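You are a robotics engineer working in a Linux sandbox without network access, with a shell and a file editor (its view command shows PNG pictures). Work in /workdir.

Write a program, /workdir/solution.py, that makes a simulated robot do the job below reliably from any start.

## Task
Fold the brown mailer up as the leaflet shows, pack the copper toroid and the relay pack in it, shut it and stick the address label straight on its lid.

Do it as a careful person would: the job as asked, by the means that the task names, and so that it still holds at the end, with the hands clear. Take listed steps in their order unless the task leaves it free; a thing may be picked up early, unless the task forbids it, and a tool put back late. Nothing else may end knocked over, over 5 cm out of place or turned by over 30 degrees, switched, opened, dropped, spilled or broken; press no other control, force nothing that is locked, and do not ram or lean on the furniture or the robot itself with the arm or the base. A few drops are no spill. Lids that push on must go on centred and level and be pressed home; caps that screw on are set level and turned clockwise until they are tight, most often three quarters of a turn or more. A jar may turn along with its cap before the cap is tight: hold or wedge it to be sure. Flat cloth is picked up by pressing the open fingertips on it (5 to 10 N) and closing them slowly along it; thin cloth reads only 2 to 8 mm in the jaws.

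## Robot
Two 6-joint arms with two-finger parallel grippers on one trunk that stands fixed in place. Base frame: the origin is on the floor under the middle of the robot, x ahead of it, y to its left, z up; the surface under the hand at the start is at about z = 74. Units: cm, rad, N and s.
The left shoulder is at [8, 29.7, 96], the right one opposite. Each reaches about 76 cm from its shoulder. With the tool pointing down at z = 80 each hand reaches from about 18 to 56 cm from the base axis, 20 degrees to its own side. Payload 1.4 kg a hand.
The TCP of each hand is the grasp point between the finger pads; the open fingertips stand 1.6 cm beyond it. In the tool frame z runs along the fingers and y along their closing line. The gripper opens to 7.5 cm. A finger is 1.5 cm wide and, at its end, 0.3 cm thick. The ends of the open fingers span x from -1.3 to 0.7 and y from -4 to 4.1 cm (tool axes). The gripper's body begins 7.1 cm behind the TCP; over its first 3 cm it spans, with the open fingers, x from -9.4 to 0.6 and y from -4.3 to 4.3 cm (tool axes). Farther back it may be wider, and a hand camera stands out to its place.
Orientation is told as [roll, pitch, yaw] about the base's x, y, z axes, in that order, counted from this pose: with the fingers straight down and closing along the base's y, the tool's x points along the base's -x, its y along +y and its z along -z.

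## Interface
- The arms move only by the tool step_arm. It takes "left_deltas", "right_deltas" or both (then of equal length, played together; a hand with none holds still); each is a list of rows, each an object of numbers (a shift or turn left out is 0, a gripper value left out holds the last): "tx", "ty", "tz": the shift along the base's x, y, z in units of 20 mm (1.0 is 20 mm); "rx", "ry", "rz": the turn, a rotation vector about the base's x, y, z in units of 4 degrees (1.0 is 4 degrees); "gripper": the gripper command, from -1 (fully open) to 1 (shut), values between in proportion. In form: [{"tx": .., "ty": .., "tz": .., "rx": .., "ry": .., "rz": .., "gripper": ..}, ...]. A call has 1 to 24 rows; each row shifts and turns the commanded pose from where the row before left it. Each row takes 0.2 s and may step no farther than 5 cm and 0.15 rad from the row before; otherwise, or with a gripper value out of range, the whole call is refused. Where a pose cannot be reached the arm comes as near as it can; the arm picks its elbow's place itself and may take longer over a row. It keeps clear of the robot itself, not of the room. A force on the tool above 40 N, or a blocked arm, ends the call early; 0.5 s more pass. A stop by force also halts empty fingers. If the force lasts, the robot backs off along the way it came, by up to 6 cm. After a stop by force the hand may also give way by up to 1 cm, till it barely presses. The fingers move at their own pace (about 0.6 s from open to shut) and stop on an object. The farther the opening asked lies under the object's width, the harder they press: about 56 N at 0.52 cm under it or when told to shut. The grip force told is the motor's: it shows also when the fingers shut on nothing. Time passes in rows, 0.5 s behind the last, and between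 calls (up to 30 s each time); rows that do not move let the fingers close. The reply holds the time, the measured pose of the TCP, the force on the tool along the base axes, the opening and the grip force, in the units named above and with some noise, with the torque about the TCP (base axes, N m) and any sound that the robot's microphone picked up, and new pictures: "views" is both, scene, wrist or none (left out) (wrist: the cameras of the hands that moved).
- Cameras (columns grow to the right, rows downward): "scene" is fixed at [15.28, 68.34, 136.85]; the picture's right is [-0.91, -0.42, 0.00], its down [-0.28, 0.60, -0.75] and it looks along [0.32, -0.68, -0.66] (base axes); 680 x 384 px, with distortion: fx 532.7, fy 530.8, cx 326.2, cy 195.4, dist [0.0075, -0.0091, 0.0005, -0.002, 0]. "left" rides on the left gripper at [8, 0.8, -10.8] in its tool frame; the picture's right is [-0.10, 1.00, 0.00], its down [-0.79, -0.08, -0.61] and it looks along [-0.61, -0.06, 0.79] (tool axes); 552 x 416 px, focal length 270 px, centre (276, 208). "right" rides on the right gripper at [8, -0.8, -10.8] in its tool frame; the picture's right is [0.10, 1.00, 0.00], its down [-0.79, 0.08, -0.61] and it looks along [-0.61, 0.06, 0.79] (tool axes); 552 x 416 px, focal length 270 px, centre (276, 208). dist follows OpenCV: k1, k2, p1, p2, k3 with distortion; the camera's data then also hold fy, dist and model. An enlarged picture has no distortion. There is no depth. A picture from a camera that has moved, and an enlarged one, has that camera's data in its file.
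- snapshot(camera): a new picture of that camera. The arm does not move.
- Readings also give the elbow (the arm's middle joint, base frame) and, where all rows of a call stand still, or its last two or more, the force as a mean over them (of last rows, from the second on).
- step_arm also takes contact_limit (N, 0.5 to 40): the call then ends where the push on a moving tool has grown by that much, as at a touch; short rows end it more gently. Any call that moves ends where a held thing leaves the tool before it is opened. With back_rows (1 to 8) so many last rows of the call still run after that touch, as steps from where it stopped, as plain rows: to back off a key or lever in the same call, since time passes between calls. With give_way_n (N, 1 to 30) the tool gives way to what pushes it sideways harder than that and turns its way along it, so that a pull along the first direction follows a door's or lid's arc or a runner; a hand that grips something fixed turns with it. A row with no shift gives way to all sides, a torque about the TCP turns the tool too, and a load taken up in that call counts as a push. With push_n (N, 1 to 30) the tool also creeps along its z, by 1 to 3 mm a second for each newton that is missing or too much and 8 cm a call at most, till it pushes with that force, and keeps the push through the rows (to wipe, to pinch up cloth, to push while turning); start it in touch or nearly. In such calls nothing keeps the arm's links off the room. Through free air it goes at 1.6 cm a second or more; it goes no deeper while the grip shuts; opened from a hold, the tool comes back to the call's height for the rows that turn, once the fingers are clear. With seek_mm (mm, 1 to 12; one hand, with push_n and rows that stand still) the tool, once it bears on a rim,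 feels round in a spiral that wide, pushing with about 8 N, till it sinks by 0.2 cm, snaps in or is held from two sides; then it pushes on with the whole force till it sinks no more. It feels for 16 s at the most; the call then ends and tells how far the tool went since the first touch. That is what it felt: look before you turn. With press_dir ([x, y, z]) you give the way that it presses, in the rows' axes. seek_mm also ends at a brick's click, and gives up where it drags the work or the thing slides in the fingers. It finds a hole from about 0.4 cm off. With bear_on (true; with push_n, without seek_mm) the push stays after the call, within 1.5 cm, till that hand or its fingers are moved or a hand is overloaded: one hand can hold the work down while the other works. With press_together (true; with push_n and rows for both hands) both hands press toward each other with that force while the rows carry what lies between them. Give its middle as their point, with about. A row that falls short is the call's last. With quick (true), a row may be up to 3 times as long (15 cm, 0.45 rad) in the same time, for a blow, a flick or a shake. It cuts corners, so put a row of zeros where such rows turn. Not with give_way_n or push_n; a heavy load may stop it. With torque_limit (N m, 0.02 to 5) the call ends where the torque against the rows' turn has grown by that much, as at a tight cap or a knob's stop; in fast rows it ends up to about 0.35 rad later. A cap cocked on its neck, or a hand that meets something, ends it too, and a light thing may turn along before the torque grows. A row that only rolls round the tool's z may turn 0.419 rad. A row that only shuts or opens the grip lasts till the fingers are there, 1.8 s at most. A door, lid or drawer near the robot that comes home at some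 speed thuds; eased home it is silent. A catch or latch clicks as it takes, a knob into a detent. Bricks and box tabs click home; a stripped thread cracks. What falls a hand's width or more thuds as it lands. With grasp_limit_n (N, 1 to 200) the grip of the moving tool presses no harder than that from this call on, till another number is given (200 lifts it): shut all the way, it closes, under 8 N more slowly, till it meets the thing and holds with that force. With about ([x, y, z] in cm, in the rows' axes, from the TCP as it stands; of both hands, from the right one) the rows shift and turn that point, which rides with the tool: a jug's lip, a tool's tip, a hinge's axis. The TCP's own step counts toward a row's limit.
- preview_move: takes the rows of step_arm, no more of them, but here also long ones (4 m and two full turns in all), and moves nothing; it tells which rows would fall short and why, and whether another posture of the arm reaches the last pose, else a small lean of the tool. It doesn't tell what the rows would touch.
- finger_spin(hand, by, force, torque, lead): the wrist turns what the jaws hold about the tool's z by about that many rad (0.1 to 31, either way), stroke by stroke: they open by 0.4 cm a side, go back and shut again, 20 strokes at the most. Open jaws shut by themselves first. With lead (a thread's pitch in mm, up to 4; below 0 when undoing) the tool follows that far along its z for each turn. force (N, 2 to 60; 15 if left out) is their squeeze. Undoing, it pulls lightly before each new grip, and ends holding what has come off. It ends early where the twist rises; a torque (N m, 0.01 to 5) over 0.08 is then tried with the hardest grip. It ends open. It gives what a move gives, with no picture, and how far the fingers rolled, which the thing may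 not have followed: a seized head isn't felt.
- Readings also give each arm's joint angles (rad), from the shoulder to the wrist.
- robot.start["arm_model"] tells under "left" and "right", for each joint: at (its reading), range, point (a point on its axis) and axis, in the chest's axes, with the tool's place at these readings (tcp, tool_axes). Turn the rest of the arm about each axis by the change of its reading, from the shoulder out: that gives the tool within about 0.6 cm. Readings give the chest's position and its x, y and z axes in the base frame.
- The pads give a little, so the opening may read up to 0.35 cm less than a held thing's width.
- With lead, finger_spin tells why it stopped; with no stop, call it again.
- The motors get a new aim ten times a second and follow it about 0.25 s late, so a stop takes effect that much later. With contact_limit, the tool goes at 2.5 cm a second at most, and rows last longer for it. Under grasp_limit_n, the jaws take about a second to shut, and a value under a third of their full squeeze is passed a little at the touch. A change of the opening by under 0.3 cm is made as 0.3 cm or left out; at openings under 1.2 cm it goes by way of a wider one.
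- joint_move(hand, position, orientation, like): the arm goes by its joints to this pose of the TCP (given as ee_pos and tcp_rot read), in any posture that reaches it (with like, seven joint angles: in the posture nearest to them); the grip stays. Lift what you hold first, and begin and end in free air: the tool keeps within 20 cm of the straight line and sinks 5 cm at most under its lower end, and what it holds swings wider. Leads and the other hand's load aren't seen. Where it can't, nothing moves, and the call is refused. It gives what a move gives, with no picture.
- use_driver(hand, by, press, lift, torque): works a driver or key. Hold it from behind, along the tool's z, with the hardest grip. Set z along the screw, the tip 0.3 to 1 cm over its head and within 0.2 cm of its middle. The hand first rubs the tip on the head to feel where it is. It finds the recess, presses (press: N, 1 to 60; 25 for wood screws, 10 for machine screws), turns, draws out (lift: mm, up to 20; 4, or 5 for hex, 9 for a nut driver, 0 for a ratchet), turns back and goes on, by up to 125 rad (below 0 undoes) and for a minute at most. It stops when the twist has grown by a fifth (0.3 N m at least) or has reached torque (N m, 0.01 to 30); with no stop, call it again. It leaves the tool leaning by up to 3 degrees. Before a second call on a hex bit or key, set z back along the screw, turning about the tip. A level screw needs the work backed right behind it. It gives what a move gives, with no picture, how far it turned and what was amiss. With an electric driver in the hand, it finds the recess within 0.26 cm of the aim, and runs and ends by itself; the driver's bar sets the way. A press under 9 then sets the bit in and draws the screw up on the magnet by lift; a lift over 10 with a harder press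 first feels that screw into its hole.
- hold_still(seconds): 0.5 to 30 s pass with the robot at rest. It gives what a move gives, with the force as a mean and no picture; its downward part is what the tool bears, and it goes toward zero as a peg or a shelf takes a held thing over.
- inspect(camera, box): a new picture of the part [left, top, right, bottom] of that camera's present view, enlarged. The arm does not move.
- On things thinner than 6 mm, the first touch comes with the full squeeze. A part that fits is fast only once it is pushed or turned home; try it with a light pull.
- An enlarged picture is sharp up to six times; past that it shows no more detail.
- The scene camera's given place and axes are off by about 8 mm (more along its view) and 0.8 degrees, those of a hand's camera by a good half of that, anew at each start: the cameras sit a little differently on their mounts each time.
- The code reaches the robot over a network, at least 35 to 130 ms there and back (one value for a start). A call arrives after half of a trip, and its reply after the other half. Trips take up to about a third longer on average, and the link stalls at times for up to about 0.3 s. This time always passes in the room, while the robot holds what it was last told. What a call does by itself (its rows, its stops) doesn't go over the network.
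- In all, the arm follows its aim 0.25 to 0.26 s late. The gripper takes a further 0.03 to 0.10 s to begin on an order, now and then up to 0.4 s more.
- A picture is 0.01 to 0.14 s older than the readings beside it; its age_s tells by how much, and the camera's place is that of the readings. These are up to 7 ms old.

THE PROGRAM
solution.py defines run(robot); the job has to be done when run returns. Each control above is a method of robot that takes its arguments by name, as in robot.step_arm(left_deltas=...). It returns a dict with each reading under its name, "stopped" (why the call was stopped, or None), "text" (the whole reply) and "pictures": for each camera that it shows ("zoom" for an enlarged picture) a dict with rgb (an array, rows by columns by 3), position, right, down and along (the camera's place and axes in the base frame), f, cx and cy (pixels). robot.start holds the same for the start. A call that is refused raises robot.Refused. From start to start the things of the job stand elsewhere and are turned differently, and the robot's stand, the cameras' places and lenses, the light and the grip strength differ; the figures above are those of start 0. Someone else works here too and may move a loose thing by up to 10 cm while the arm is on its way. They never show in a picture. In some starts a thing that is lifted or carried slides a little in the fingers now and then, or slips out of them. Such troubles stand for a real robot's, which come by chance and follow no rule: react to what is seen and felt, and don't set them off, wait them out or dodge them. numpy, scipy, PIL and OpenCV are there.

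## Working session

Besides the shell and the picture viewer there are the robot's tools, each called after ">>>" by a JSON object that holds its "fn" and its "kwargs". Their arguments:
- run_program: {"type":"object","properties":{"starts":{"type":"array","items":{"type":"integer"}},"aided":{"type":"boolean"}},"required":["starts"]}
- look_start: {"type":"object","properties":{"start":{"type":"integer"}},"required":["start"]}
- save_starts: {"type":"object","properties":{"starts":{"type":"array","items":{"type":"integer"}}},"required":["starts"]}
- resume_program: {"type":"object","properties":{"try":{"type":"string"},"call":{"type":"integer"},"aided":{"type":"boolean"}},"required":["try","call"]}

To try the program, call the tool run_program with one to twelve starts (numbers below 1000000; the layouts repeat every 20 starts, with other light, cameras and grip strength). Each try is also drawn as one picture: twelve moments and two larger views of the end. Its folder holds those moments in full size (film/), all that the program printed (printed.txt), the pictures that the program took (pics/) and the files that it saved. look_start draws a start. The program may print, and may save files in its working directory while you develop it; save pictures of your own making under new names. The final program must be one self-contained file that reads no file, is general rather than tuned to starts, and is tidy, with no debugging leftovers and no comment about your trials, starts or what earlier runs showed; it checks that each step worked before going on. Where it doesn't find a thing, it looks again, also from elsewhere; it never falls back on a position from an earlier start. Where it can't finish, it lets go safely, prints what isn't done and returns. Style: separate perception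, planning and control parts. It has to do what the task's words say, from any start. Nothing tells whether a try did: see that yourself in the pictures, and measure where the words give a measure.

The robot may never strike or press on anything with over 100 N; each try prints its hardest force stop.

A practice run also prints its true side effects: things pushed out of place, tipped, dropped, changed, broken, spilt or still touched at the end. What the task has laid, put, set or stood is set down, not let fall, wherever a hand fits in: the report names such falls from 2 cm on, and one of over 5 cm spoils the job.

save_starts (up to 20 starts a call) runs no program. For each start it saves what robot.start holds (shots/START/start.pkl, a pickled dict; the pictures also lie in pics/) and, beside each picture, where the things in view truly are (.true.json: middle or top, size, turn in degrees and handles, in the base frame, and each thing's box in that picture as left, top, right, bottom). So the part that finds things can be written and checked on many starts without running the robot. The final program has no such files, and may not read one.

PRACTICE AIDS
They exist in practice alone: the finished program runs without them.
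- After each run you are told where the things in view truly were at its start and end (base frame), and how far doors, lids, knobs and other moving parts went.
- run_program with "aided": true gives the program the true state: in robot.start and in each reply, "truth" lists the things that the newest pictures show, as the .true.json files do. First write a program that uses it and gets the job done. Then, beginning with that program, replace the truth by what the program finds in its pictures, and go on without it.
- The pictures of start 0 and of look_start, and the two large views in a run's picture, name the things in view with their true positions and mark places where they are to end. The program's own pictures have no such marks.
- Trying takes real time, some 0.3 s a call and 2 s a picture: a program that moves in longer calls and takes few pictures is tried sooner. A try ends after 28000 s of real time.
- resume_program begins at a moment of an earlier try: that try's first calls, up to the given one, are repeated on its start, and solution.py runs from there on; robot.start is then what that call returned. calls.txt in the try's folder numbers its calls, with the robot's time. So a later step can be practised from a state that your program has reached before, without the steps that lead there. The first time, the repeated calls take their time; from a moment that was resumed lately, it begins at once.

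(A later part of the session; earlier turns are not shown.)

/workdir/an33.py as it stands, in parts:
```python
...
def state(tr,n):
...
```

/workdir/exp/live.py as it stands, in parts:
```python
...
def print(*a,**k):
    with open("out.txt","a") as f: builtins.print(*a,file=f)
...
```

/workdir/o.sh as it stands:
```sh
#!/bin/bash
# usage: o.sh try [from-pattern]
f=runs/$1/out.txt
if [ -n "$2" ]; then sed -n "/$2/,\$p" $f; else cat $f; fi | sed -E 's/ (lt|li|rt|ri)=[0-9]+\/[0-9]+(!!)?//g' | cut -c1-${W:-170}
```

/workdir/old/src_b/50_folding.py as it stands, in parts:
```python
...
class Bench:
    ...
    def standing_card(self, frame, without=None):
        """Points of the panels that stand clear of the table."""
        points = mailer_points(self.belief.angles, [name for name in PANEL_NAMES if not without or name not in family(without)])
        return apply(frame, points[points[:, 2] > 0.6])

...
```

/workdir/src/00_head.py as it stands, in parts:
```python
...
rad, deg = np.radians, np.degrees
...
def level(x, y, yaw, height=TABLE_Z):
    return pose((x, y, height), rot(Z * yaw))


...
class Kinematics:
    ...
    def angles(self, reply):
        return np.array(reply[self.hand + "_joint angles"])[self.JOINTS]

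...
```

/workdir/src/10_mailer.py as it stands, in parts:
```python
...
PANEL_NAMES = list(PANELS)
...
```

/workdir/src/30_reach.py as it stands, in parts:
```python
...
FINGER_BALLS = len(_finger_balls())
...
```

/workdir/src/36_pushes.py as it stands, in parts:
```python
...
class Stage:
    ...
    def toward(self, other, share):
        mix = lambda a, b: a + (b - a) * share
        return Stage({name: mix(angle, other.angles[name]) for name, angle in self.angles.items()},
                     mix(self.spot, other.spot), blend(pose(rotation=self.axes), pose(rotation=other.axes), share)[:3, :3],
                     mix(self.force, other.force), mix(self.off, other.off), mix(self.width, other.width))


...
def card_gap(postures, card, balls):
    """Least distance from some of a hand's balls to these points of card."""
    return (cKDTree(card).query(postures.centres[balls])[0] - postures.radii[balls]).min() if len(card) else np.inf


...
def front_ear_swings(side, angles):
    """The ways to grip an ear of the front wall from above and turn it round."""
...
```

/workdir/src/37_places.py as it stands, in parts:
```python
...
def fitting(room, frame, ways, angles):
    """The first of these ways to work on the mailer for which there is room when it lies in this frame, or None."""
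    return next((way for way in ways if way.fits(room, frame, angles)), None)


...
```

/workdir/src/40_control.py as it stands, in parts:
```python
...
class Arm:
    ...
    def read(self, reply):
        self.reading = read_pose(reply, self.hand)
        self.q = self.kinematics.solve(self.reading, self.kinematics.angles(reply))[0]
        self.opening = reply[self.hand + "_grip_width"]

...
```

```bash
cd /workdir && cat src/35_strokes.py
```

```text
# ---------------------------------------------------------------- planning: strokes, in the mailer's frame

OPEN = 7.5
CREASE_MOMENT = 0.7  # N cm, for each cm of crease
PRESS = 20.0  # N: with which a hand holds the blank down
FACE_SLOPE = rad(8)  # of the fingers' outer faces


class Step:
    """One row's aim for one hand: the tool's pose, the opening, and a force to push with at a point of the tool."""

    def __init__(self, target, width=None, force=None, at=(0, 0, TIP)):
        self.target, self.width, self.force, self.at = target, width, force, at

    def within(self, frame):
        return Step(frame @ self.target, self.width, None if self.force is None else frame[:3, :3] @ self.force, self.at)


def raised(tool, height):
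    return pose(height * Z) @ tool


class Edge:
    """A spot on the outer edge of a panel that lies on the table, and the arc on which it rises."""

    def __init__(self, name, spot):
        _, point, self.axis, _ = PANELS[name]
        self.name, self.out = name, np.cross(Z, self.axis)
        self.moment = CREASE_MOMENT * np.ptp(PANELS[name][3] @ self.axis)
        self.length = (vec(*spot, 0) - point) @ self.out
        self.hinge = vec(*spot, CARD / 2) - self.length * self.out

    def direction(self, angle):
        return self.out * math.cos(angle) + Z * math.sin(angle)


class Pinch:
    """Raises a flat panel with one hand: one open finger stands on its parent, the other is shut on its edge,
    and the hand rolls over the standing finger."""

    FIRST_ROLL, WIDTH = rad(8), 4.5
    # From try to try: degrees by which the standing finger is lower, the gap left at the edge, and the press (N).
    TRIES = ((0, 0.45, 19), (0.6, 0.65, 21), (-0.6, 0.55, 21), (1.2, 0.5, 19), (-1.2, 0.7, 20))
    SQUEEZE = dict(grasp_limit_n=20)

    def __init__(self, edge, hand, side, slant, roll):
        self.edge, self.hand, self.roll = edge, hand, rad(roll)
        upright = aimed(Z + side * math.tan(rad(slant)), side)
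        outer, self.middle = np.sign(upright[:, 1] @ edge.out) * Y, vec(0.45 * np.sign(slant), 0, TIP)
        self.catching, self.standing = self.middle + 3.73 * outer, self.middle - 3.8 * outer
        self.axes = rot(-edge.axis * (CARD + 0.03) / OPEN) @ upright
        rolling = self.rolling(self.start(), np.linspace(0, self.roll, 3), 25)
        self.stroke = [Step(raised(self.start(), 2.5), OPEN)] + rolling + [Step(raised(rolling[-1].target, 3), OPEN)]

    def start(self, angle=0.0, attempt=0):
        """The tool's pose before its fingers shut on a panel that stands at this angle."""
        tilt, gap, _ = self.TRIES[attempt % len(self.TRIES)]
        spot = self.edge.hinge * [1, 1, 0] + self.edge.out * (self.edge.length * math.cos(angle) + gap + 0.3 * (angle > 0))
        level = placed(self.axes, spot, self.catching)
        if angle > 0:
            return turn_about(apply(level, self.standing), self.edge.axis * 0.3 * self.edge.length * math.sin(angle) / OPEN) @ level
        return turn_about(apply(level, self.middle), self.edge.axis * rad(tilt)) @ level

    def rolling(self, start, rolls, press):
        return [Step(turn_about(apply(start, self.standing), self.edge.axis * roll) @ start, self.WIDTH, -Z * press, self.standing)
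                for roll in rolls]

    def fits(self, room, frame, angles):
        return (apply(frame @ self.start(), self.catching)[0] > room.things["table"].edge + 0.6
                and room.allows(self.hand, [step.within(frame) for step in self.stroke],
                                standing_card(frame, [angles], family(self.edge.name))))


class Press:
    """Holds the mailer down with the shut fingertips."""

    def __init__(self, axes, point, force=PRESS, width=0.0, touched=()):
        lowest = tip_corner(axes, -Z) * [1, abs(axes[2, 1]) > 0.05, 1]
        self.tool, self.force, self.width, self.touched = placed(axes, point, lowest), -Z * force, width, touched
        self.approach = raised(self.tool, 2)

    def taking(self):
        return [Step(raised(self.tool, 1))] + touch_down(self.tool, -self.force[2])

    def loosening(self):
        return []

    def leaving(self):
        return [Step(self.tool, force=-Z * press) for press in (5, 0)] + [Step(raised(self.tool, z)) for z in (0.5, 1.5, 3)]


def leaning_axes(side, near, out, back, turn):
    """Tool axes that lean by so many degrees toward two directions, the camera being turned from the second toward the first."""
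    return aimed(Z + side * math.tan(rad(out)) + near * math.tan(rad(back)),
                 near * math.cos(rad(turn)) + side * math.sin(rad(turn)))


def presses(hand, points, frame, height=CARD, force=PRESS, touched=()):
    """Ways for one hand to press on one of these points, the more upright ones first."""
    side = frame[:3, :3].T @ Y * -SIDES[hand]
    near = frame[:3, :3].T @ -X
    leans = [(15, 15), (25, 0), (25, 25), (5, 30), (25, -15), (38, 0), (35, 25), (15, 40), (38, -20), (48, 0), (45, 30),
             (54, 0), (54, 25)]
    axes = [leaning_axes(side, near, *lean, turn) for lean in leans for turn in (45, 0, 90)]
    return [Press(a, vec(*point, height), force, 0.0, touched) for point in points for a in axes]


class Grip:
    """Holds the mailer by the faces of a panel."""

    width = 5.0

    def __init__(self, tool, touched, first, force=5, reach_in=5.0):
        """`first` is the pose in which the panel is taken."""
        self.tool, self.touched, self.first, self.force, self.reach_in = tool, touched, first, -Z * force, reach_in
        self.approach = self.first @ pose(-reach_in * Z)

    def taking(self):
        return ([Step(blend(self.approach, self.first, share)) for share in (0.2, 0.5, 0.76, 1, 1)]
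                + [Step(self.first, 0)] * 4 + self.setting())

    def setting(self):
        return [Step(blend(self.first, self.tool, share), force=self.force) for share in np.linspace(0.2, 1, 5)]

    def loosening(self):
        return [Step(self.tool, 0, self.force * 0.3)] + [Step(self.tool, self.width)] * 2

    def leaving(self):
        return [Step(self.tool @ pose(-Z * self.reach_in * k)) for k in (0.2, 0.6, 1)]


class FrontGrip(Grip):
    """Holds the mailer by its front wall, and sets that wall upright."""

    def __init__(self, hand, angles, along, slant, height=2.8, width=5.0):
        side, self.hand, self.width, self.wall = SIDES[hand] * X, hand, width, angles["front"]
        flat = placed(aimed(-Y + side * math.tan(rad(slant)), side), vec(0, -HALF_WIDTH - height, CARD / 2) + along * side,
                      (0, 0, TIP))
        upright, first = (panel_poses(state)["front"] @ flat for state in ({"front": rad(89)}, angles))
        super().__init__(upright, ("front",), first, 9, np.interp(slant, [38, 57], [5, 6.5]))

    def lifting(self, tilts, forward=0.0):
        """Steps that tilt the mailer about its back edge by so many degrees, and draw it so far forward."""
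        return [Step(pose(-shift * Y) @ tilted(rad(tilt)) @ self.tool) for tilt, shift in np.broadcast(tilts, forward)]

    def rocking(self, tilts):
        """Steps that tilt the mailer about its edge on this hand's side by so many degrees."""
        s = SIDES[self.hand]
        return [Step(turn_about(s * HALF_LENGTH * X, s * rad(tilt) * Y) @ self.tool) for tilt in tilts]


def front_grips(hand, angles):
    return [FrontGrip(hand, angles, along, slant) for slant in (28, 38) for along in (4.4, 3.2)]


class Fold:
    """Folds a raised panel right over with the flat of the shut fingers while the other hand holds the blank."""

    DEPTH = 1.8

    def __init__(self, edge, hand, side, slant, lean, anchors):
        """The fingers slant to one side, and lean outward, by so many degrees."""
        self.edge, self.hand, self.anchors, self.hold = edge, hand, anchors, None
        self.axes = aimed(Z + edge.out * math.tan(rad(lean)) + side * math.tan(rad(slant)), side)
        self.face = rad(90 - lean) + FACE_SLOPE
        self.corner = tip_corner(self.axes, -edge.out - Z)
        self.stroke = [Step(self.tool(rad(angle), depth, beyond))
                       for angle, depth, beyond in ((25, 1.4, 1), (65, 1.6, 0), (110, self.DEPTH, 0), (155, self.DEPTH, 0))]

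    def tool(self, angle, depth=0.0, beyond=0.0):
        """The tool's pose with the panel's edge lying on the finger, `depth` above its tip."""
        edge = self.edge
        tip = (edge.hinge + edge.length * edge.direction(angle) - depth * edge.direction(max(angle, self.face))
               - CARD / 2 * edge.direction(angle + math.pi / 2))
        return placed(self.axes, tip + beyond * edge.out, self.corner)

    def fits(self, room, frame, angles):
        """Whether both hands have room with the mailer in this frame; chooses the holding hand's pose."""
        holder, name = OTHER[self.hand], self.edge.name
        if not room.allows(self.hand, [step.within(frame) for step in self.stroke], standing_card(frame, [angles], family(name))):
            return False
        swept = [{name: angle} for angle in rad([45, 70, 90, 110, 135, 160])]
        self.hold = choose_hold(room, holder, frame, presses(holder, self.anchors, frame), self.stroke, swept)
        return self.hold is not None


class Together:
    """Strokes of several kinds that must all have room; of each kind the first that has is chosen."""

    def __init__(self, *kinds):
        self.kinds, self.chosen = kinds, []

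    def fits(self, room, frame, angles):
        found = (fitting(room, frame, ways, angles) for ways in self.kinds)
        self.chosen = list(itertools.takewhile(bool, found))
        return len(self.chosen) == len(self.kinds)


def pinches(hands):
    """The ways to raise the flat front wall, the preferred ones first."""
    return [Pinch(Edge("front", (along * SIDES[hand], -10.2)), hand, SIDES[hand] * X, slant, roll)
            for roll in (30, 25) for hand in hands for slant in (0, 8, 15) for along in (3.5, 7)]


def front_folds():
    """The ways to fold the raised front wall over."""
    return [Fold(Edge("front", (along * s, -10.2)), hand, s * X, slant, lean, [(-2 * s, 2.6), (-4 * s, 2.6)])
            for lean in (0, -10) for slant in (12, 22, 30) for along in (5.5, 7.5) for hand, s in SIDES.items()]


def touch_down(tool, press, at=(0, 0, TIP)):
    """Steps that bring the fingertips down on a spot and press."""
    return [Step(raised(tool, z)) for z in (0.5, 0.15)] + [Step(tool, force=-Z * press * k, at=at) for k in (0.3, 0.65, 1, 1)]
```

```bash
cd /workdir && cat > an108.py <<'E'
exec(open('an33.py').read())
import time
st,R,B,places=state('143_start184',312)
f=level(37.5,-6,rad(-92))
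for ch in ({},{'right outer':0,'right top':0},{'left back ear':90},{'right back ear':90},{'left outer':0},{'front':88},{'front':78},{'left front ear':0},{'left back ear':94},{'left back ear':92}):
    A={**B.angles,**{k:rad(v) for k,v in ch.items()}}
    print(ch,fitting(R,f,front_ear_swings('left',A),A) is not None)
A=B.angles
for self in front_ear_swings('left',A):
    frame=f;room=R
    stages = self.stages[:1] + [a.toward(b, share) for a, b in zip(self.stages, self.stages[1:]) for share in (0.5, 1)]
    stroke = [self.step(stage) for stage in stages]
    states = [self.angles(stage) for stage in stages]
    others = [name for name in PANEL_NAMES if name not in self.touched]
    for stg,state_, step in zip(stages,states, stroke):
        postures = room.postures(self.hand, frame @ step.target, step.width)
        print(stg.angles,round(card_gap(postures, standing_card(frame, [state_], self.touched), slice(None)),2),round(card_gap(postures, standing_card(frame, [state_], others), slice(FINGER_BALLS, None)),2))
E
python3 an108.py; grep -n "def choose_hold" -A32 src/*.py | cut -c1-170;  grep -n "def standing_card" -A16 src/*.py | cut -c1-170; grep -n "def swing" -A40 src/50_folding.py
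```

```text
{} False
{'right outer': 0, 'right top': 0} False
{'left back ear': 90} False
{'right back ear': 90} False
{'left outer': 0} False
{'front': 88} False
{'front': 78} True
{'left front ear': 0} False
{'left back ear': 94} False
{'left back ear': 92} False
{'left front ear': 20} 2.78 6.35
{'left front ear': 20.0} 3.92 6.35
{'left front ear': 20} 4.14 6.35
{'left front ear': 55.0} 0.61 6.35
{'left front ear': 90} -0.86 6.35
{'left front ear': 125.0} -0.77 5.75
{'left front ear': 160} 2.81 5.7
{'left front ear': 24} 2.51 6.03
{'left front ear': 24.0} 3.34 6.03
{'left front ear': 24} 3.34 6.03
{'left front ear': 57.0} 1.1 6.04
{'left front ear': 90} -0.11 5.97
{'left front ear': 123.0} 0.36 5.66
{'left front ear': 156} 3.37 5.67
{'left front ear': 32} 2.08 6.35
{'left front ear': 32.0} 2.96 6.35
{'left front ear': 32} 2.96 6.35
{'left front ear': 61.0} -0.23 6.35
{'left front ear': 90} -0.86 6.35
{'left front ear': 125.0} -0.77 5.75
{'left front ear': 160} 2.81 5.7
src/32_routes.py:116:def choose_hold(room, hand, frame, holds, stroke, states):
src/32_routes.py-117-    """The first of these holds that leaves room for the other hand's stroke and for the panels it moves, or None."""
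src/32_routes.py-118-    tools, touched = np.array([hold.tool for hold in holds]), holds[0].touched
src/32_routes.py-119-    tilt = max(state.get("tilt", 0) for state in states) * isinstance(holds[0], FrontGrip)
src/32_routes.py-120-    states = [{**state, "tilt": 0.0} for state in states] if tilt else states
src/32_routes.py-121-    postures = room.postures(hand, frame @ np.stack([tools, [hold.approach for hold in holds]], 1), holds[0].width)
src/32_routes.py-122-    fit = room.leeway(hand, postures, standing_card(frame, [states[0], states[-1]], touched)).min(1) > 0.6
src/32_routes.py-123-    fit &= room.leeway(hand, room.postures(hand, frame @ tools), standing_card(frame, states, touched)) > 0.6
src/32_routes.py-124-    fit &= room.leeway(hand, room.postures(hand, frame @ tilted(tilt) @ tools)) > 0.6
src/32_routes.py-125-    worker = room.commanded(OTHER[hand], [step.within(frame) for step in stroke])
src/32_routes.py-126-    for index in np.flatnonzero(fit):
src/32_routes.py-127-        if clearance(postures.centres[index, :, None], worker.centres, worker.radii).min() > ARM_GAP:
src/32_routes.py-128-            pushing = room.commanded(hand, [Step(holds[index].tool, force=holds[index].force).within(frame)])
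src/32_routes.py-129-            apart = clearance(pushing.centres, worker.centres, worker.radii).min()
src/32_routes.py-130-            if min(room.body_leeway(hand, pushing).min() - 0.4, apart - ARM_GAP) > room.caution:
src/32_routes.py-131-                return holds[index]
src/32_routes.py-132-    return None
src/32_routes.py:110:def standing_card(frame, states, without=()):
src/32_routes.py-111-    """Points of the panels that stand clear of the table, for each of these sets of hinge angles."""
src/32_routes.py-112-    points = np.vstack([mailer_points(angles, [name for name in PANEL_NAMES if name not in without]) for angles in states])
src/32_routes.py-113-    return apply(frame, points[points[:, 2] > 0.6])
src/32_routes.py-114-
src/32_routes.py-115-
src/32_routes.py-116-def choose_hold(room, hand, frame, holds, stroke, states):
src/32_routes.py-117-    """The first of these holds that leaves room for the other hand's stroke and for the panels it moves, or None."""
src/32_routes.py-118-    tools, touched = np.array([hold.tool for hold in holds]), holds[0].touched
src/32_routes.py-119-    tilt = max(state.get("tilt", 0) for state in states) * isinstance(holds[0], FrontGrip)
src/32_routes.py-120-    states = [{**state, "tilt": 0.0} for state in states] if tilt else states
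src/32_routes.py-121-    postures = room.postures(hand, frame @ np.stack([tools, [hold.approach for hold in holds]], 1), holds[0].width)
src/32_routes.py-122-    fit = room.leeway(hand, postures, standing_card(frame, [states[0], states[-1]], touched)).min(1) > 0.6
src/32_routes.py-123-    fit &= room.leeway(hand, room.postures(hand, frame @ tools), standing_card(frame, states, touched)) > 0.6
src/32_routes.py-124-    fit &= room.leeway(hand, room.postures(hand, frame @ tilted(tilt) @ tools)) > 0.6
src/32_routes.py-125-    worker = room.commanded(OTHER[hand], [step.within(frame) for step in stroke])
src/32_routes.py-126-    for index in np.flatnonzero(fit):
178:    def swing(self, plan, dwell):
179-        """Creases a panel by gripping it and turning it about its hinge."""
180-        hand, (first, gripped) = plan.hand, plan.stages[:2]
181-        self.take_hold(OTHER[hand], plan.hold, {hand: first.width}, **{hand: self.belief.box @ plan.drawn_back(first)})
182-        self.reach_in(plan)
183-        self.play(self.belief.box, **{hand: [plan.step(gripped)] * 4})
184-        self.note("gripped", hand)
185-        if self.arms[hand].opening < 0.1:
186-            raise Trouble(f"the fingers missed the {plan.panel}")
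187-        try:
188-            self.sweep(plan, 1, feedback=plan.panel in WINGS)
189-        except Trouble:
190-            self.come_back(plan, plan.nearest_stage(inv(self.belief.box) @ self.arms[hand].tool))
191-            raise
192-        self.come_back(plan, plan.stages[-1], dwell)
193-        self.release(OTHER[hand])
194-        self.belief.nudged(0.5, 2)
195-
196-    def roll(self, plan):
197-        """Raises a side wall, rolls its strip over the ears and presses the tab home."""
198-        side, holder, s = plan.hand, OTHER[plan.hand], SIDES[plan.hand]
199-        axes = plan.stages[0].axes
200-        under = lambda out, height=0.0: placed(axes, vec(s * (19.2 + out), -2.6, 0.9 + height), tip_corner(axes, -Z))
201-        self.take_hold(holder, plan.hold, {side: 0}, **{side: self.belief.box @ under(3.5, 2)})
202-        frame, grip = self.belief.box, self.holding[holder][1]
203-        own = lambda steps: [step.within(inv(frame) @ self.holding[holder][0]) for step in steps]
204-        self.play(frame, **{holder: own(grip.rocking((1.5, 3.5, 5.5, 7.5, 9, 9))),
205-                            side: [Step(under(3.5, height)) for height in (1.5, 1, 0.6, 0.3, 0.1, 0)]})
206-        self.rig.settle(*HANDS, within=0.15, tries=2)
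207-        self.play(frame, **{side: [Step(under(out)) for out in (2.6, 1.7, 0.8, 0)]})
208-        self.note("under", side)
209-        self.play(frame, **{holder: own(grip.rocking((7.5, 5.5, 3.5, 1.5, 0)) + [Step(grip.tool, force=grip.force)]),
210-                            side: [plan.step(stage) for stage in plan.between(*plan.stages[:2], 0.7)]})
211-        self.sweep(plan, 1, feedback=False)
212-        self.note("curled", side)
213-        self.belief.nudged(0.4, 1.5)
214-        self.seat_tab(side, frame, plan.stages[-1].axes)
215-        for part in ("outer", "top", "inner", "front ear", "back ear"):
216-            self.belief.expect(f"{side} {part}", 89.5, 1)
217-            self.watcher.locked.add(f"{side} {part}")
218-        self.belief.expect("front", 88, 3)
```

```bash
cd /workdir && python3 su.py 143 115 179 186 190 198 | cut -c1-1300; for s in 113 115 116 179 180 181 185 186 188 190 198; do echo == $s; ./o.sh 143_start$s "TASK label" | grep -E "label left|hovering|laid|label:|smoothing:" | cut -c1-200; done
```

```text
== 115 t1581 real1975 cpu162 | calibr@16 | cleari@42 | cleari@61 | cleari@84 | front@88 <[99] stopped in row 7 (right hand): the force on the tool passed its limit > <<a hand was stopped>> | front@107 4 | front@126 <[136] stopped in row 4 (right hand): the force on the tool passed its limit> <<a hand was stopped>> 4 | front@144 4 | front@164 14 | front@185 23 | front@204 79 | back@217 | back@256 | rbe@279 94 | lbe@303 85 | lfe@324 89 | rfe@343 89 | back@362 | rroll@382 | rroll@417 | relay@450 mv | conten@492 | copper@498 | conten@525 | rg@531 88 | lg@555 89 | tuck@580 57 | lid@606 91 | label@651 mv mv mv | smooth@729 | None@752 <<The mailer is folded, packed, shut and labelled.>>
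== 179 t1758 real2332 cpu193 | calibr@18 | cleari@46 | cleari@70 | cleari@91 | front@95 mv | front@127 | front@146 13 | front@163 22 | front@183 76 | back@196 mv | back@253 | rbe@275 mv 87 | lbe@316 90 | lfe@339 88 | rfe@360 88 | back@378 | rroll@398 | rroll@431 | relay@465 | conten@493 | copper@499 | conten@526 | rg@532 mv 88 | lg@570 89 | tuck@594 57 | lid@619 <[661] stopped in row 2 (right hand): the arm was blocked (hand on something> <<a hand was stopped>> 10 | lid@673 mv 10 80 | lid@728 91 | label@737 mv mv | smooth@804 | None@827 <<The mailer is folded, packed, shut and labelled.>>
== 186 t1504 real1868 cpu120 | calibr@16 | cleari@38 | cleari@56 | cleari@80 | front@84 <<the fingers did not catch the edge>> | front@100 | front@119 13 | front@138 23 | front@156 mv 23 80 | back@184 | back@229 | rbe@249 88 | lbe@275 88 | lfe@300 87 | rfe@320 mv 89 | back@351 | rroll@373 | rroll@407 | relay@439 <<the relay pack slipped from the fingers>> | conten@459 | relay@465 | conten@500 | copper@506 | conten@530 | rg@536 88 | lg@559 90 | tuck@583 59 | lid@607 91 | label@647 | smooth@684 | None@707 <<The mailer is folded, packed, shut and labelled.>>
== 190 t1669 real2188 cpu150 | calibr@16 | cleari@42 <<no room to move the relay pack>> | cleari@55 | cleari@66 | cleari@88 | cleari@112 | front@116 mv <<a move fell short>> | front@147 mv | front@179 13 | front@198 22 | front@215 65 | front@228 80 | back@240 mv | back@295 | rbe@316 mv 88 | lbe@355 89 | lfe@376 88 | rfe@393 87 | back@412 | rroll@431 | rroll@463 | relay@497 | conten@521 | copper@527 | conten@552 | rg@558 87 | lg@581 90 | tuck@605 mv 57 | lid@644 91 | label@697 mv | smooth@745 | None@768 <<The mailer is folded, packed, shut and labelled.>>
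== 198 t1716 real2136 cpu126 | calibr@50 | cleari@74 <<the relay pack was not found>> | cleari@106 <<the relay pack was not found>> | cleari@133 <<the relay pack was not found>> | cleari@160 | cleari@207 | cleari@222 | front@226 | front@246 | front@266 | front@286 13 | front@306 23 | front@326 66 | front@339 mv 66 80 | back@366 | back@410 mv | rbe@447 86 | lbe@472 88 | lfe@496 89 | rfe@516 87 | back@537 | rroll@557 | rroll@591 | relay@625 | conten@654 | copper@660 | conten@688 | rg@694 84 | lg@718 90 | tuck@743 mv 58 | lid@780 91 | label@841 | smooth@878 | None@901 <<The mailer is folded, packed, shut and labelled.>>
== 113
  label left [ 40.27   2.8   83.04 -99.2 ] [39.4, 2.3, 83.0] -99.0 32
     hovering[613] r tip [ 1.1 -0.5  9.9] w 0.00 f [-1.5, 0.6, 3.6] turn -9.1 pitch 29.0 seen 34.0 
  label left [ 40.17   3.04  83.07 -93.66] [39.3, 2.6, 83.0] -94.0 33
     hovering[616] r tip [ 1.1 -0.6  9.9] w 0.00 f [-1.0, -0.5, 2.9] turn -3.1 pitch 29.0 seen 34.8 
  label left [ 40.15   3.3   83.   -90.32] [39.3, 2.8, 83.0] -91.0 33
     hovering[619] r tip [ 0.9 -0.7  9.9] w 0.00 f [-1.1, 0.2, 3.6] turn 0.2 pitch 29.0 seen 34.8 
     laid[620] r tip [ 1.3 -1.2  6.2] w 0.00 f [0.5, 0.4, 3.3]  
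  label left [ 39.64   2.69  79.8  -91.33] [38.8, 2.4, 79.8] -91.0 3
== 115
  label left [ 39.2   -3.34  83.09 -80.08] [38.7, -4.4, 83.3] -81.0 22
     hovering[713] r tip [ 1.1 -0.2 10.2] w 0.02 f [-0.6, -1.6, 3.1] turn -4.8 pitch 36.0 seen 22.2 
  label left [ 39.27  -3.32  83.1  -76.08] [38.8, -4.4, 83.4] -78.0 22
     hovering[717] r tip [ 1.3 -0.1 10.2] w 0.02 f [-1.1, 0.7, 3.3] turn 0.5 pitch 36.0 seen 21.9 
     laid[718] r tip [ 1.2 -1.1  6.4] w 0.02 f [0.3, 0.7, 3.7]  
  label left [ 38.46  -3.51  79.79 -77.33] [37.8, -4.7, 79.8] -78.0 3
== 116
  label left [ 39.02 -20.69  83.67 -89.28] [38.3, -22.5, 83.5] -88.0 50
     hovering[621] r tip [ 3.8  0.6 10.5] w 0.00 f [0.3, -0.3, 4.2] turn -0.5 pitch 47.0 seen 48.7 
     laid[622] r tip [ 3.9 -1.   6.3] w 0.00 f [1.6, -2.9, 4.7]  
  label left [ 37.74 -21.74  79.79 -91.99] [37.0, -22.4, 79.7] -92.0 3
== 179
  label left [ 39.41  -8.85  83.23 -68.26] [40.9, -9.4, 83.2] -66.0 45
     hovering[791] r tip [ 3.8  0.7 10.2] w 0.00 f [-0.5, -0.6, 3.5] turn 0.5 pitch 43.0 seen 45.7 
     laid[792] r tip [ 3.7 -0.4  6.7] w 0.00 f [0.5, -2.2, 5.5]  
  label left [ 38.42  -9.58  79.78 -69.75] [39.9, -9.6, 79.8] -70.0 2
== 180
  label left [ 39.85   2.88  82.96 -93.69] [40.5, 2.8, 82.8] -95.0 33
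     hovering[715] r tip [-1.5 -0.3 10. ] w 0.00 f [1.1, 0.4, 3.8] turn -1.9 pitch 30.0 seen 33.6 
  label left [ 39.88   3.21  82.98 -91.37] [40.5, 3.1, 82.7] -93.0 34
     hovering[720] r tip [-1.7 -0.4 10. ] w 0.00 f [-0.4, 1.1, 3.5] turn 0.2 pitch 30.0 seen 34.7 
     laid[721] r tip [-1.4 -1.1  6.3] w 0.00 f [1.0, -1.9, 3.7]  
  label left [ 39.23   2.86  79.76 -90.63] [40.0, 2.8, 79.8] -90.0 3
== 181
  label left [ 39.06  -6.61  83.29 -81.45] [39.2, -7.0, 83.3] -81.0 37
     hovering[633] r tip [ 1.2 -0.1 10.3] w 0.04 f [1.7, -1.5, 4.5] turn 5.3 pitch 36.0 seen 36.5 
  label left [ 38.98  -6.7   83.24 -85.7 ] [39.1, -7.1, 83.2] -86.0 37
     hovering[636] r tip [ 1.2 -0.1 10.3] w 0.04 f [1.1, -1.4, 4.5] turn -0.0 pitch 36.0 seen 36.5 
     laid[637] r tip [ 1.3 -1.1  6.4] w 0.04 f [1.0, -2.9, 7.2]  
  label left [ 38.15  -6.77  79.77 -85.88] [38.3, -7.1, 79.7] -86.0 3
== 185
  label left [ 38.66   0.05  82.79 -96.1 ] [38.5, 0.8, 82.7] -95.0 35
     hovering[587] r tip [ 1.3 -0.5  9.7] w 0.00 f [-0.1, -1.3, 4.1] turn -3.1 pitch 29.0 seen 35.0 
  label left [ 38.61   0.44  82.93 -93.  ] [38.3, 1.1, 82.9] -92.0 36
     hovering[591] r tip [ 1.1 -0.6  9.8] w 0.00 f [-0.5, 1.9, 4.0] turn 0.2 pitch 29.0 seen 36.0 
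     laid[592] r tip [ 1.4 -1.2  6.4] w 0.00 f [-0.5, -0.7, 3.3]  
  label left [ 37.84   0.22  79.77 -94.22] [37.7, 0.7, 79.8] -93.0 3
== 186
  label left [ 39.17  -0.92  82.94 -94.  ] [40.0, -0.9, 83.0] -94.0 31
     hovering[671] r tip [ 1.1 -0.5  9.8] w 0.02 f [0.4, -0.1, 2.7] turn -4.1 pitch 29.0 seen 30.3 
  label left [ 39.3   -0.69  82.97 -90.14] [40.1, -0.7, 83.0] -90.0 31
     hovering[674] r tip [ 1.1 -0.3  9.8] w 0.02 f [-1.9, 1.4, 3.8] turn -0.0 pitch 29.0 seen 30.6 
     laid[675] r tip [ 1.3 -1.1  6.4] w 0.02 f [0.5, -0.7, 4.2]  
  label left [ 38.52  -1.1   79.79 -91.35] [39.4, -1.2, 79.8] -91.0 3
== 188
  label left [ 39.59  -7.41  82.77 -98.83] [38.5, -7.1, 82.7] -99.0 35
     hovering[651] r tip [ 1.4 -0.6  9.7] w 0.00 f [0.5, 0.4, 3.1] turn -3.8 pitch 29.0 seen 34.7 
  label left [ 39.6   -7.14  82.74 -95.14] [38.5, -6.9, 82.7] -95.0 35
     hovering[654] r tip [ 1.3 -0.6  9.7] w 0.00 f [-1.3, 1.5, 3.6] turn 0.2 pitch 29.0 seen 34.4 
     laid[655] r tip [ 1.6 -1.1  6.9] w 0.00 f [-1.5, -1.0, 6.6]  
  label left [ 38.96  -7.17  79.79 -95.62] [37.9, -7.2, 79.8] -96.0 0
== 190
  label left [ 40.44  -1.3   82.99 -82.44] [41.5, -2.3, 83.1] -83.0 26
     hovering[731] r tip [ 1.2 -0.4  9.9] w 0.04 f [-2.2, -3.7, 5.2] turn 3.8 pitch 29.0 seen 25.8 
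  label left [ 40.49  -1.32  83.29 -86.02] [41.5, -2.4, 83.4] -86.0 30
     hovering[734] r tip [ 1.1 -0.3 10.2] w 0.04 f [-1.3, -2.7, 4.0] turn 0.0 pitch 29.0 seen 30.7 
     laid[735] r tip [ 1.1 -1.1  6.5] w 0.04 f [-0.4, -2.1, 3.7]  
  label left [ 39.74  -1.23  79.79 -85.26] [40.9, -2.3, 79.7] -86.0 3
== 198
  label left [ 39.88  -0.32  82.79 -88.13] [40.4, -0.9, 82.7] -89.0 32
     hovering[866] r tip [ 1.3 -0.6  9.7] w 0.00 f [-0.7, -1.4, 3.3] turn -1.4 pitch 29.0 seen 32.8 
     laid[867] r tip [ 1.3 -1.3  6.3] w 0.00 f [-0.4, -3.2, 3.7]  
  label left [ 39.26  -0.68  79.77 -89.61] [39.9, -0.9, 79.8] -90.0 3
```

```bash
cd /workdir && sed -n 1,110p src/32_routes.py; sed -n 246,400p src/36_pushes.py
```

```text
def rest_pose(hand, height=94.0):
    """A place for a hand that has nothing to do."""
    side = -SIDES[hand]
    return pose((36, 30 * side, height), aimed(Z - 0.2 * X, -X + 0.3 * side * Y))


def sweep(room, route, stride, turn):
    """Tool poses of both hands on the way through a list of joint angles, in steps of a given size."""
    stages = []
    for start, end in zip(route, route[1:]):
        poses = lambda share: {hand: room.kinematics[hand].chain(start[hand] + share * (end[hand] - start[hand]))[0]
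                               for hand in HANDS}
        coarse = [poses(share) for share in np.linspace(0, 1, 5)]
        steps = np.array([gap(a[hand], b[hand]) for a, b in zip(coarse, coarse[1:]) for hand in HANDS]) / [stride, turn]
        count = max(1, math.ceil(4 * steps.max()))
        stages += [poses((i + 1) / count) for i in range(count)]
    return stages


def lifted(room, hand, tool, height):
    """Joint angles with the fingertips at least so high, as nearly over the given pose as the arm can."""
    rise = max(0.0, height - apply(tool, [0, 0, TIP])[2])
    inward = unit((room.kinematics[hand].points[0] - tool[:3, 3]) * [1, 1, 0])
    tilts = [turn_about(tool[:3, 3], np.cross(Z, inward) * rad(tilt)) @ tool for tilt in (0, 10, 20, 30, 40)]
    postures = room.postures(hand, [raised(option, rise) for option in tilts])
    return postures.q[np.argmax(postures.margin > rad(4))]


def on_line(room, hand, start, end, share):
    """A tool pose between two, with the fingertips on the straight line and the wrist turned within its range."""
    (first, last), tips = room.postures(hand, [start, end]).q, [apply(tool, FINGERTIP) for tool in (start, end)]
    axes = room.kinematics[hand].chain(first + share * (last - first))[0][:3, :3]
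    return placed(axes, tips[0] + share * (tips[1] - tips[0]), FINGERTIP)


def plan_route(room, now, targets, widths, card):
    """Poses for both hands, row by row, from the present ones to the targets, clear of everything and slower where
    room is scant, and the row from which on the fingers may move; `widths` are their openings at the start and at the end."""
    goals = {**now, **targets}
    joints = lambda tools: {hand: room.postures(hand, tools[hand]).q for hand in HANDS}
    rests = joints({hand: rest_pose(hand) for hand in HANDS})
    top = max([card[:, 2].max()] + [TABLE_Z + 2]) + 2.5

    def candidates(now, goals):
        start, end = joints(now), joints(goals)
        yield [start, end]
        for height in (top, top + 4, top + 9):
            up, over = ({hand: lifted(room, hand, tools[hand], height) if hand in targets else start[hand]
                         for hand in HANDS} for tools in (now, goals))
            yield [start, up, end]
            yield [start, over, end]
            yield [start, up, over, end]
            for hand in targets if len(targets) == 2 else ():
                yield [start, up, {**up, hand: over[hand]}, over, end]
            yield [start, up, {**up, **{hand: rests[hand] for hand in targets}}, over, end]

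    def routes():
        """The plain ways first, then the straight one, then those on which a hand leaves or arrives along its fingers."""
        yield from candidates(now, goals)
        yield [joints({**now, **{hand: on_line(room, hand, now[hand], goal, share) for hand, goal in targets.items()}})
               for share in np.linspace(0, 1, 5)]
        for back in (7, 13):
            for hand in targets:
                away, before = ({**tools, hand: tools[hand] @ pose(-back * Z)} for tools in (now, goals))
                yield from (route + [joints(goals)] for route in candidates(now, before))
                yield from ([joints(now)] + route for route in candidates(away, goals))

    def leeways(tools):
        shares = np.linspace(0, 1, len(tools))
        postures = {hand: room.postures(hand, [stage[hand] for stage in tools], np.interp(shares, [0.3, 0.6], widths[hand]))
                    for hand in HANDS}
        (left, radii), (right, others) = (room.balls(hand, postures[hand]) for hand in HANDS)
        apart = clearance(left, right, radii, others)
        return np.array([room.leeway(hand, postures[hand], card) for hand in targets] + [apart - 0.5])

    def shortfall(route):
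        lacks = np.maximum(needed[:, None] - leeways(sweep(room, route, 2.0, 0.15)), 0)
        return lacks.max() + 0.03 * lacks.sum()

    def bent(route, lack):
        """The route with its corners shifted at random, for as long as that gives more room."""
        random = np.random.default_rng(0)
        route = route[:1] + [{hand: a[hand] + (b[hand] - a[hand]) * share for hand in HANDS} for a, b in zip(route, route[1:])
                             for share in (0.5, 1)]
        for _ in range(500):
            trial, hand, first = list(route), random.choice(list(targets)), random.integers(1, len(route) - 1)
            shift = random.normal(0, rad(random.choice([3, 8])), 6)
            for i in range(first, min(first + random.integers(1, 4), len(route) - 1)):
                trial[i] = {**route[i], hand: route[i][hand] + shift}
            lack, route = min((lack, route), (shortfall(trial), trial), key=lambda pair: pair[0])
            if lack < 0.05:
                break
        return lack, route

    needed, best = np.minimum(leeways([now, goals]).min(1) - 0.15, 1.5), (np.inf, None)
    for route in routes():
        best = min(best, (shortfall(route), route), key=lambda pair: pair[0])
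        if best[0] == 0:
            break
    lack, route = best if best[0] < 0.15 else bent(best[1], best[0])
    if lack > 0.8:
        raise Trouble("no clear way for the hands")
    stages = sweep(room, route, 1.2, 0.037)
    paces, rows = 1 + np.digitize(minimum_filter1d(leeways(stages).min(0), 5), [2, 3.5]), [-1]
    while rows[-1] < len(stages) - 1:
        rows.append(min(rows[-1] + paces[rows[-1] + 1], len(stages) - 1))
    return [stages[row] for row in rows[1:]], np.searchsorted(rows[1:], len(stages) // 3)


def standing_card(frame, states, without=()):
def across(side, slant):
    """Tool axes for gripping a panel by its faces, with the wrist toward the blank's back and so far to one side."""
    return aimed(Y * math.cos(rad(slant)) + SIDES[side] * X * math.sin(rad(slant)), SIDES[side] * X - Y)


def tuck_grips(hand, angles, then):
    """Holds on the flat tuck's side edge, which take the lid from some hinge angles to others."""
    flats = [placed(across(hand, slant), vec(5.6 * SIDES[hand], 20.8, CARD / 2), (0, 0, TIP)) for slant in (79, 85)]
    return [Grip(panel_poses(then)["tuck"] @ flat, ("tuck",), panel_poses(angles)["tuck"] @ flat, 1, 3.4) for flat in flats]


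def leaned(angles, lean):
    """The hinge angles once the lid has been taken to a slope in degrees, with the back wall giving its share."""
    wall = angles["back"] + 0.35 * (rad(lean) - slope(angles, "lid"))
    return {**angles, "back": wall, "lid": rad(lean) - wall}


def swing(hand, name, angles, spot, axes, course, holds):
    """Grips a panel and takes it through a course of slopes for the lid and angles for itself; the last is its rest."""
    def stage(state, width=0):
        lid = leaned(angles, state[0])
        return Stage({"back": deg(lid["back"]), "lid": deg(lid["lid"]), name: state[1]}, spot, axes, 0, 0, width)
    return Swing(hand, name, angles, [stage(course[0], 5.5)] + [stage(state) for state in course[:-1]],
                 [stage(course[-1]), stage(course[-1], 2.5)], among(holds), touched=["lid", "tuck", hand + " wing"])


def wing_swings(side, angles):
    """The ways to crease a wing while the other hand holds the lid upright, with the tuck bent out of the way."""
    name, held = side + " wing", {**angles, "tuck": angles["tuck"] - rad(11)}
    for end in (152, 148, 143):
        course = [(88, angle) for angle in (deg(angles[name]), 75, end, 92)]
        for slant in (35, 32):
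            yield swing(side, name, held, (11.7 * SIDES[side], 15.3), across(side, slant), course,
                        tuck_grips(OTHER[side], angles, leaned(held, 88)))


def tuck_swings(angles):
    """The ways to crease the tuck, while the other hand tilts the mailer back to bring the turn within the wrist's range."""
    for tilt in (20, 24, 28, 32):
        for slant in (60, 50, 72):
            for hand, s in SIDES.items():
                stage = lambda tuck, share, width=0: Stage({"tilt": tilt * share, "lid": -4 * share, "tuck": tuck}, (5.7 * s, 21.1),
                                                           across(hand, slant), 0, 0, width)
                start, grips = deg(angles["tuck"]), [FrontGrip(OTHER[hand], angles, 2.6, low, 3.7, 3.2) for low in (59, 55)]
                yield Swing(hand, "tuck", angles, [stage(start, 0, 5), stage(start, 0), stage(max(start, 45), 0.7), stage(109, 1)],
                            [stage(75, 0.5), stage(60, 0), stage(60, 0, 2)], among(grips),
                            touched=["lid", hand + " wing"], reach_in=3.6)


def lid_presses(hand, frame, spot, force):
    """Ways to press on the level lid."""
    return presses(hand, [spot], frame, HEIGHT + CARD, force, ("lid", "tuck", *WINGS))


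def lid_press(room, frame, spot, force, hands=HANDS):
    """The first hand and hold with room for pressing on a spot of the lid while the other hand rests, or None."""
    for hand in hands:
        resting = room.postures(OTHER[hand], rest_pose(OTHER[hand]))
        for hold in lid_presses(hand, frame, spot, force):
            stroke = [Step(hold.tool, 0, hold.force).within(frame)]
            apart = clearance(room.commanded(hand, stroke).centres, resting.centres, resting.radii).min()
            if apart > ARM_GAP + 1 and room.allows(hand, stroke, None):
                return hand, hold
    return None


class FrontStop:
    """A finger before the front wall, for the mailer to lean on."""

    width, touched = 0.0, ("front",)

    def __init__(self, axes, along):
        self.tool = placed(axes, vec(along, 0.4 - HALF_WIDTH, 2.6), tip_corner(axes, Y))
        self.force, self.approach = Y * 0.01, pose(vec(0, -2, 2)) @ self.tool

    def taking(self):
        return [Step(pose(vec(0, -y, z)) @ self.tool) for y, z in ((2, 1), (1.8, 0), (1.2, 0), (0.6, 0), (0, 0))]

    def loosening(self):
        return []

    def leaving(self):
        return [Step(pose(vec(0, -y, z)) @ self.tool) for y, z in ((0.6, 0), (1.4, 0.3), (2, 1), (2, 2))]


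class Shutting:
    """Shuts the lid with one open hand: its front finger bends the tuck in, the other closes on the lid behind it,
    the wedge so held is led in behind the front wall, and the rear finger presses the lid down. The other hand keeps
    the mailer from sliding."""

    REACH, WIDE = 3.6, 5.6  # of the fingertips beyond the tuck's crease, and their opening at first

    def __init__(self, hand, angles, side, first):
        """The wrist leans to the side throughout, and at first by so many degrees to the front."""
        self.hand, self.rest, self.hold = hand, angles, None
        self.upright = aimed(Z + SIDES[hand] * X * math.tan(rad(side)), SIDES[hand] * X)
        mixes = lambda a, b, count: np.linspace(a, b, count + 1)[1:]
        lid = deg(angles["lid"])
        ahead = np.clip(lid - 20, 0, 24)
        start = vec(lid, min(deg(angles["tuck"]), 60), first + ahead / 2)
        bent, wedged = vec(10, 100, -20) + ahead * vec(1, 0.3, 1.15), vec(18, 102, self.REACH) + ahead * vec(1, 0.3, 0)
        self.approach = raised(self.step("tuck", start[:2], start[2], self.WIDE).target, 2.5)
        self.bending = [Step(raised(self.approach, -down), self.WIDE) for down in (1, 1.8, 2.4)]
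        self.bending += [self.step("tuck", row[:2], row[2], self.WIDE, row[3]) for row in mixes([*start, 0.8], [*bent, 2.5], 7)]
        self.bending += [self.step("tuck", row[:2], *row[2:], 2.5)
                         for row in mixes([*bent, self.WIDE], [*wedged[:2], *self.wedge(*wedged)], 4)]
        course = [*mixes(wedged, [46, 110, 3.5], 8 - int(ahead / 4)), (49, 114, 3.4), (52, 118, 3.2), (55, 120, 3), (58, 119, 2.8),
                  (62, 115, 2.6), (66, 111, 2.35), (70, 108, 2.1), (74, 105, 1.9)]
        self.leading = [self.step("lid", row[:2], *self.wedge(*row), 3, np.interp(row[0], [20, 60], [2.5, 1])) for row in course]
        self.pressing = [self.step("lid", (lid, 90), lean, width, force) for lid, lean, width, force in (
            (75, 11, 3.8, 3.5), (75.5, 6, 4.2, 4), (76, 2, 4.7, 4), (77, 0, 5.4, 4.5), (79, 0, 6.4, 5), (81, 0, 6.4, 5),
            (84, 0, 6.4, 6), (87, 0, 6.4, 8), (90, 0, 6.4, 10), (90, 0, 6.4, 13), (90, 0, 6.4, 13))]

    def state(self, lid, tuck):
        return {**self.rest, "lid": rad(lid), "tuck": rad(tuck)}

    def wedge(self, lid, tuck, reach):
        """The wrist's lean and the opening with one fingertip on the lid and the other so far along the tuck."""
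        along = lambda angle: vec(-math.sin(rad(angle)), math.cos(rad(angle)))
        back, up = -self.REACH * along(lid) - reach * along(lid + tuck)
        return deg(math.atan2(up, back)), math.hypot(back, up)

    def step(self, panel, state, lean, width, down=0.0, forward=0.0):
        """The step with a fingertip on the tuck or the lid, at these angles of the two; the wrist leans to the front."""
        way, axes = 1 if panel == "tuck" else -1, rot(X * rad(lean)) @ self.upright
        spot = vec(SIDES[self.hand], PANELS["tuck"][1][1] + way * self.REACH, 0)
        tip = vec(0.6, -way * np.sign(self.upright[1, 1]) * width / 2, TIP)
        return Step(placed(axes, apply(panel_poses(self.state(*state))[panel], spot), tip), width, -Z * down - Y * forward, tip)

    def fits(self, room, frame, _):
        stroke = [Step(self.approach, self.WIDE)] + self.bending[::3] + self.leading[::-3] + self.pressing[::2]
        if not room.allows(self.hand, [step.within(frame) for step in stroke], None):
            return False
        s = -SIDES[self.hand]
        stops = [FrontStop(leaning(s * side, front, s * X + Y * turn), s * along)
                 for along in (0, 0.7, 1.5, 2.5, 3.5) for side in (56, 64, 48) for front in (14, 24) for turn in (0, 0.5, 1.2)]
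        self.hold = choose_hold(room, OTHER[self.hand], frame, stops, stroke, [self.rest, self.state(46, 110)])
        return self.hold is not None


def shuttings(angles):
    return (Shutting(hand, angles, side, first) for first in (-8, 4) for side in (30, 40) for hand in HANDS)
```

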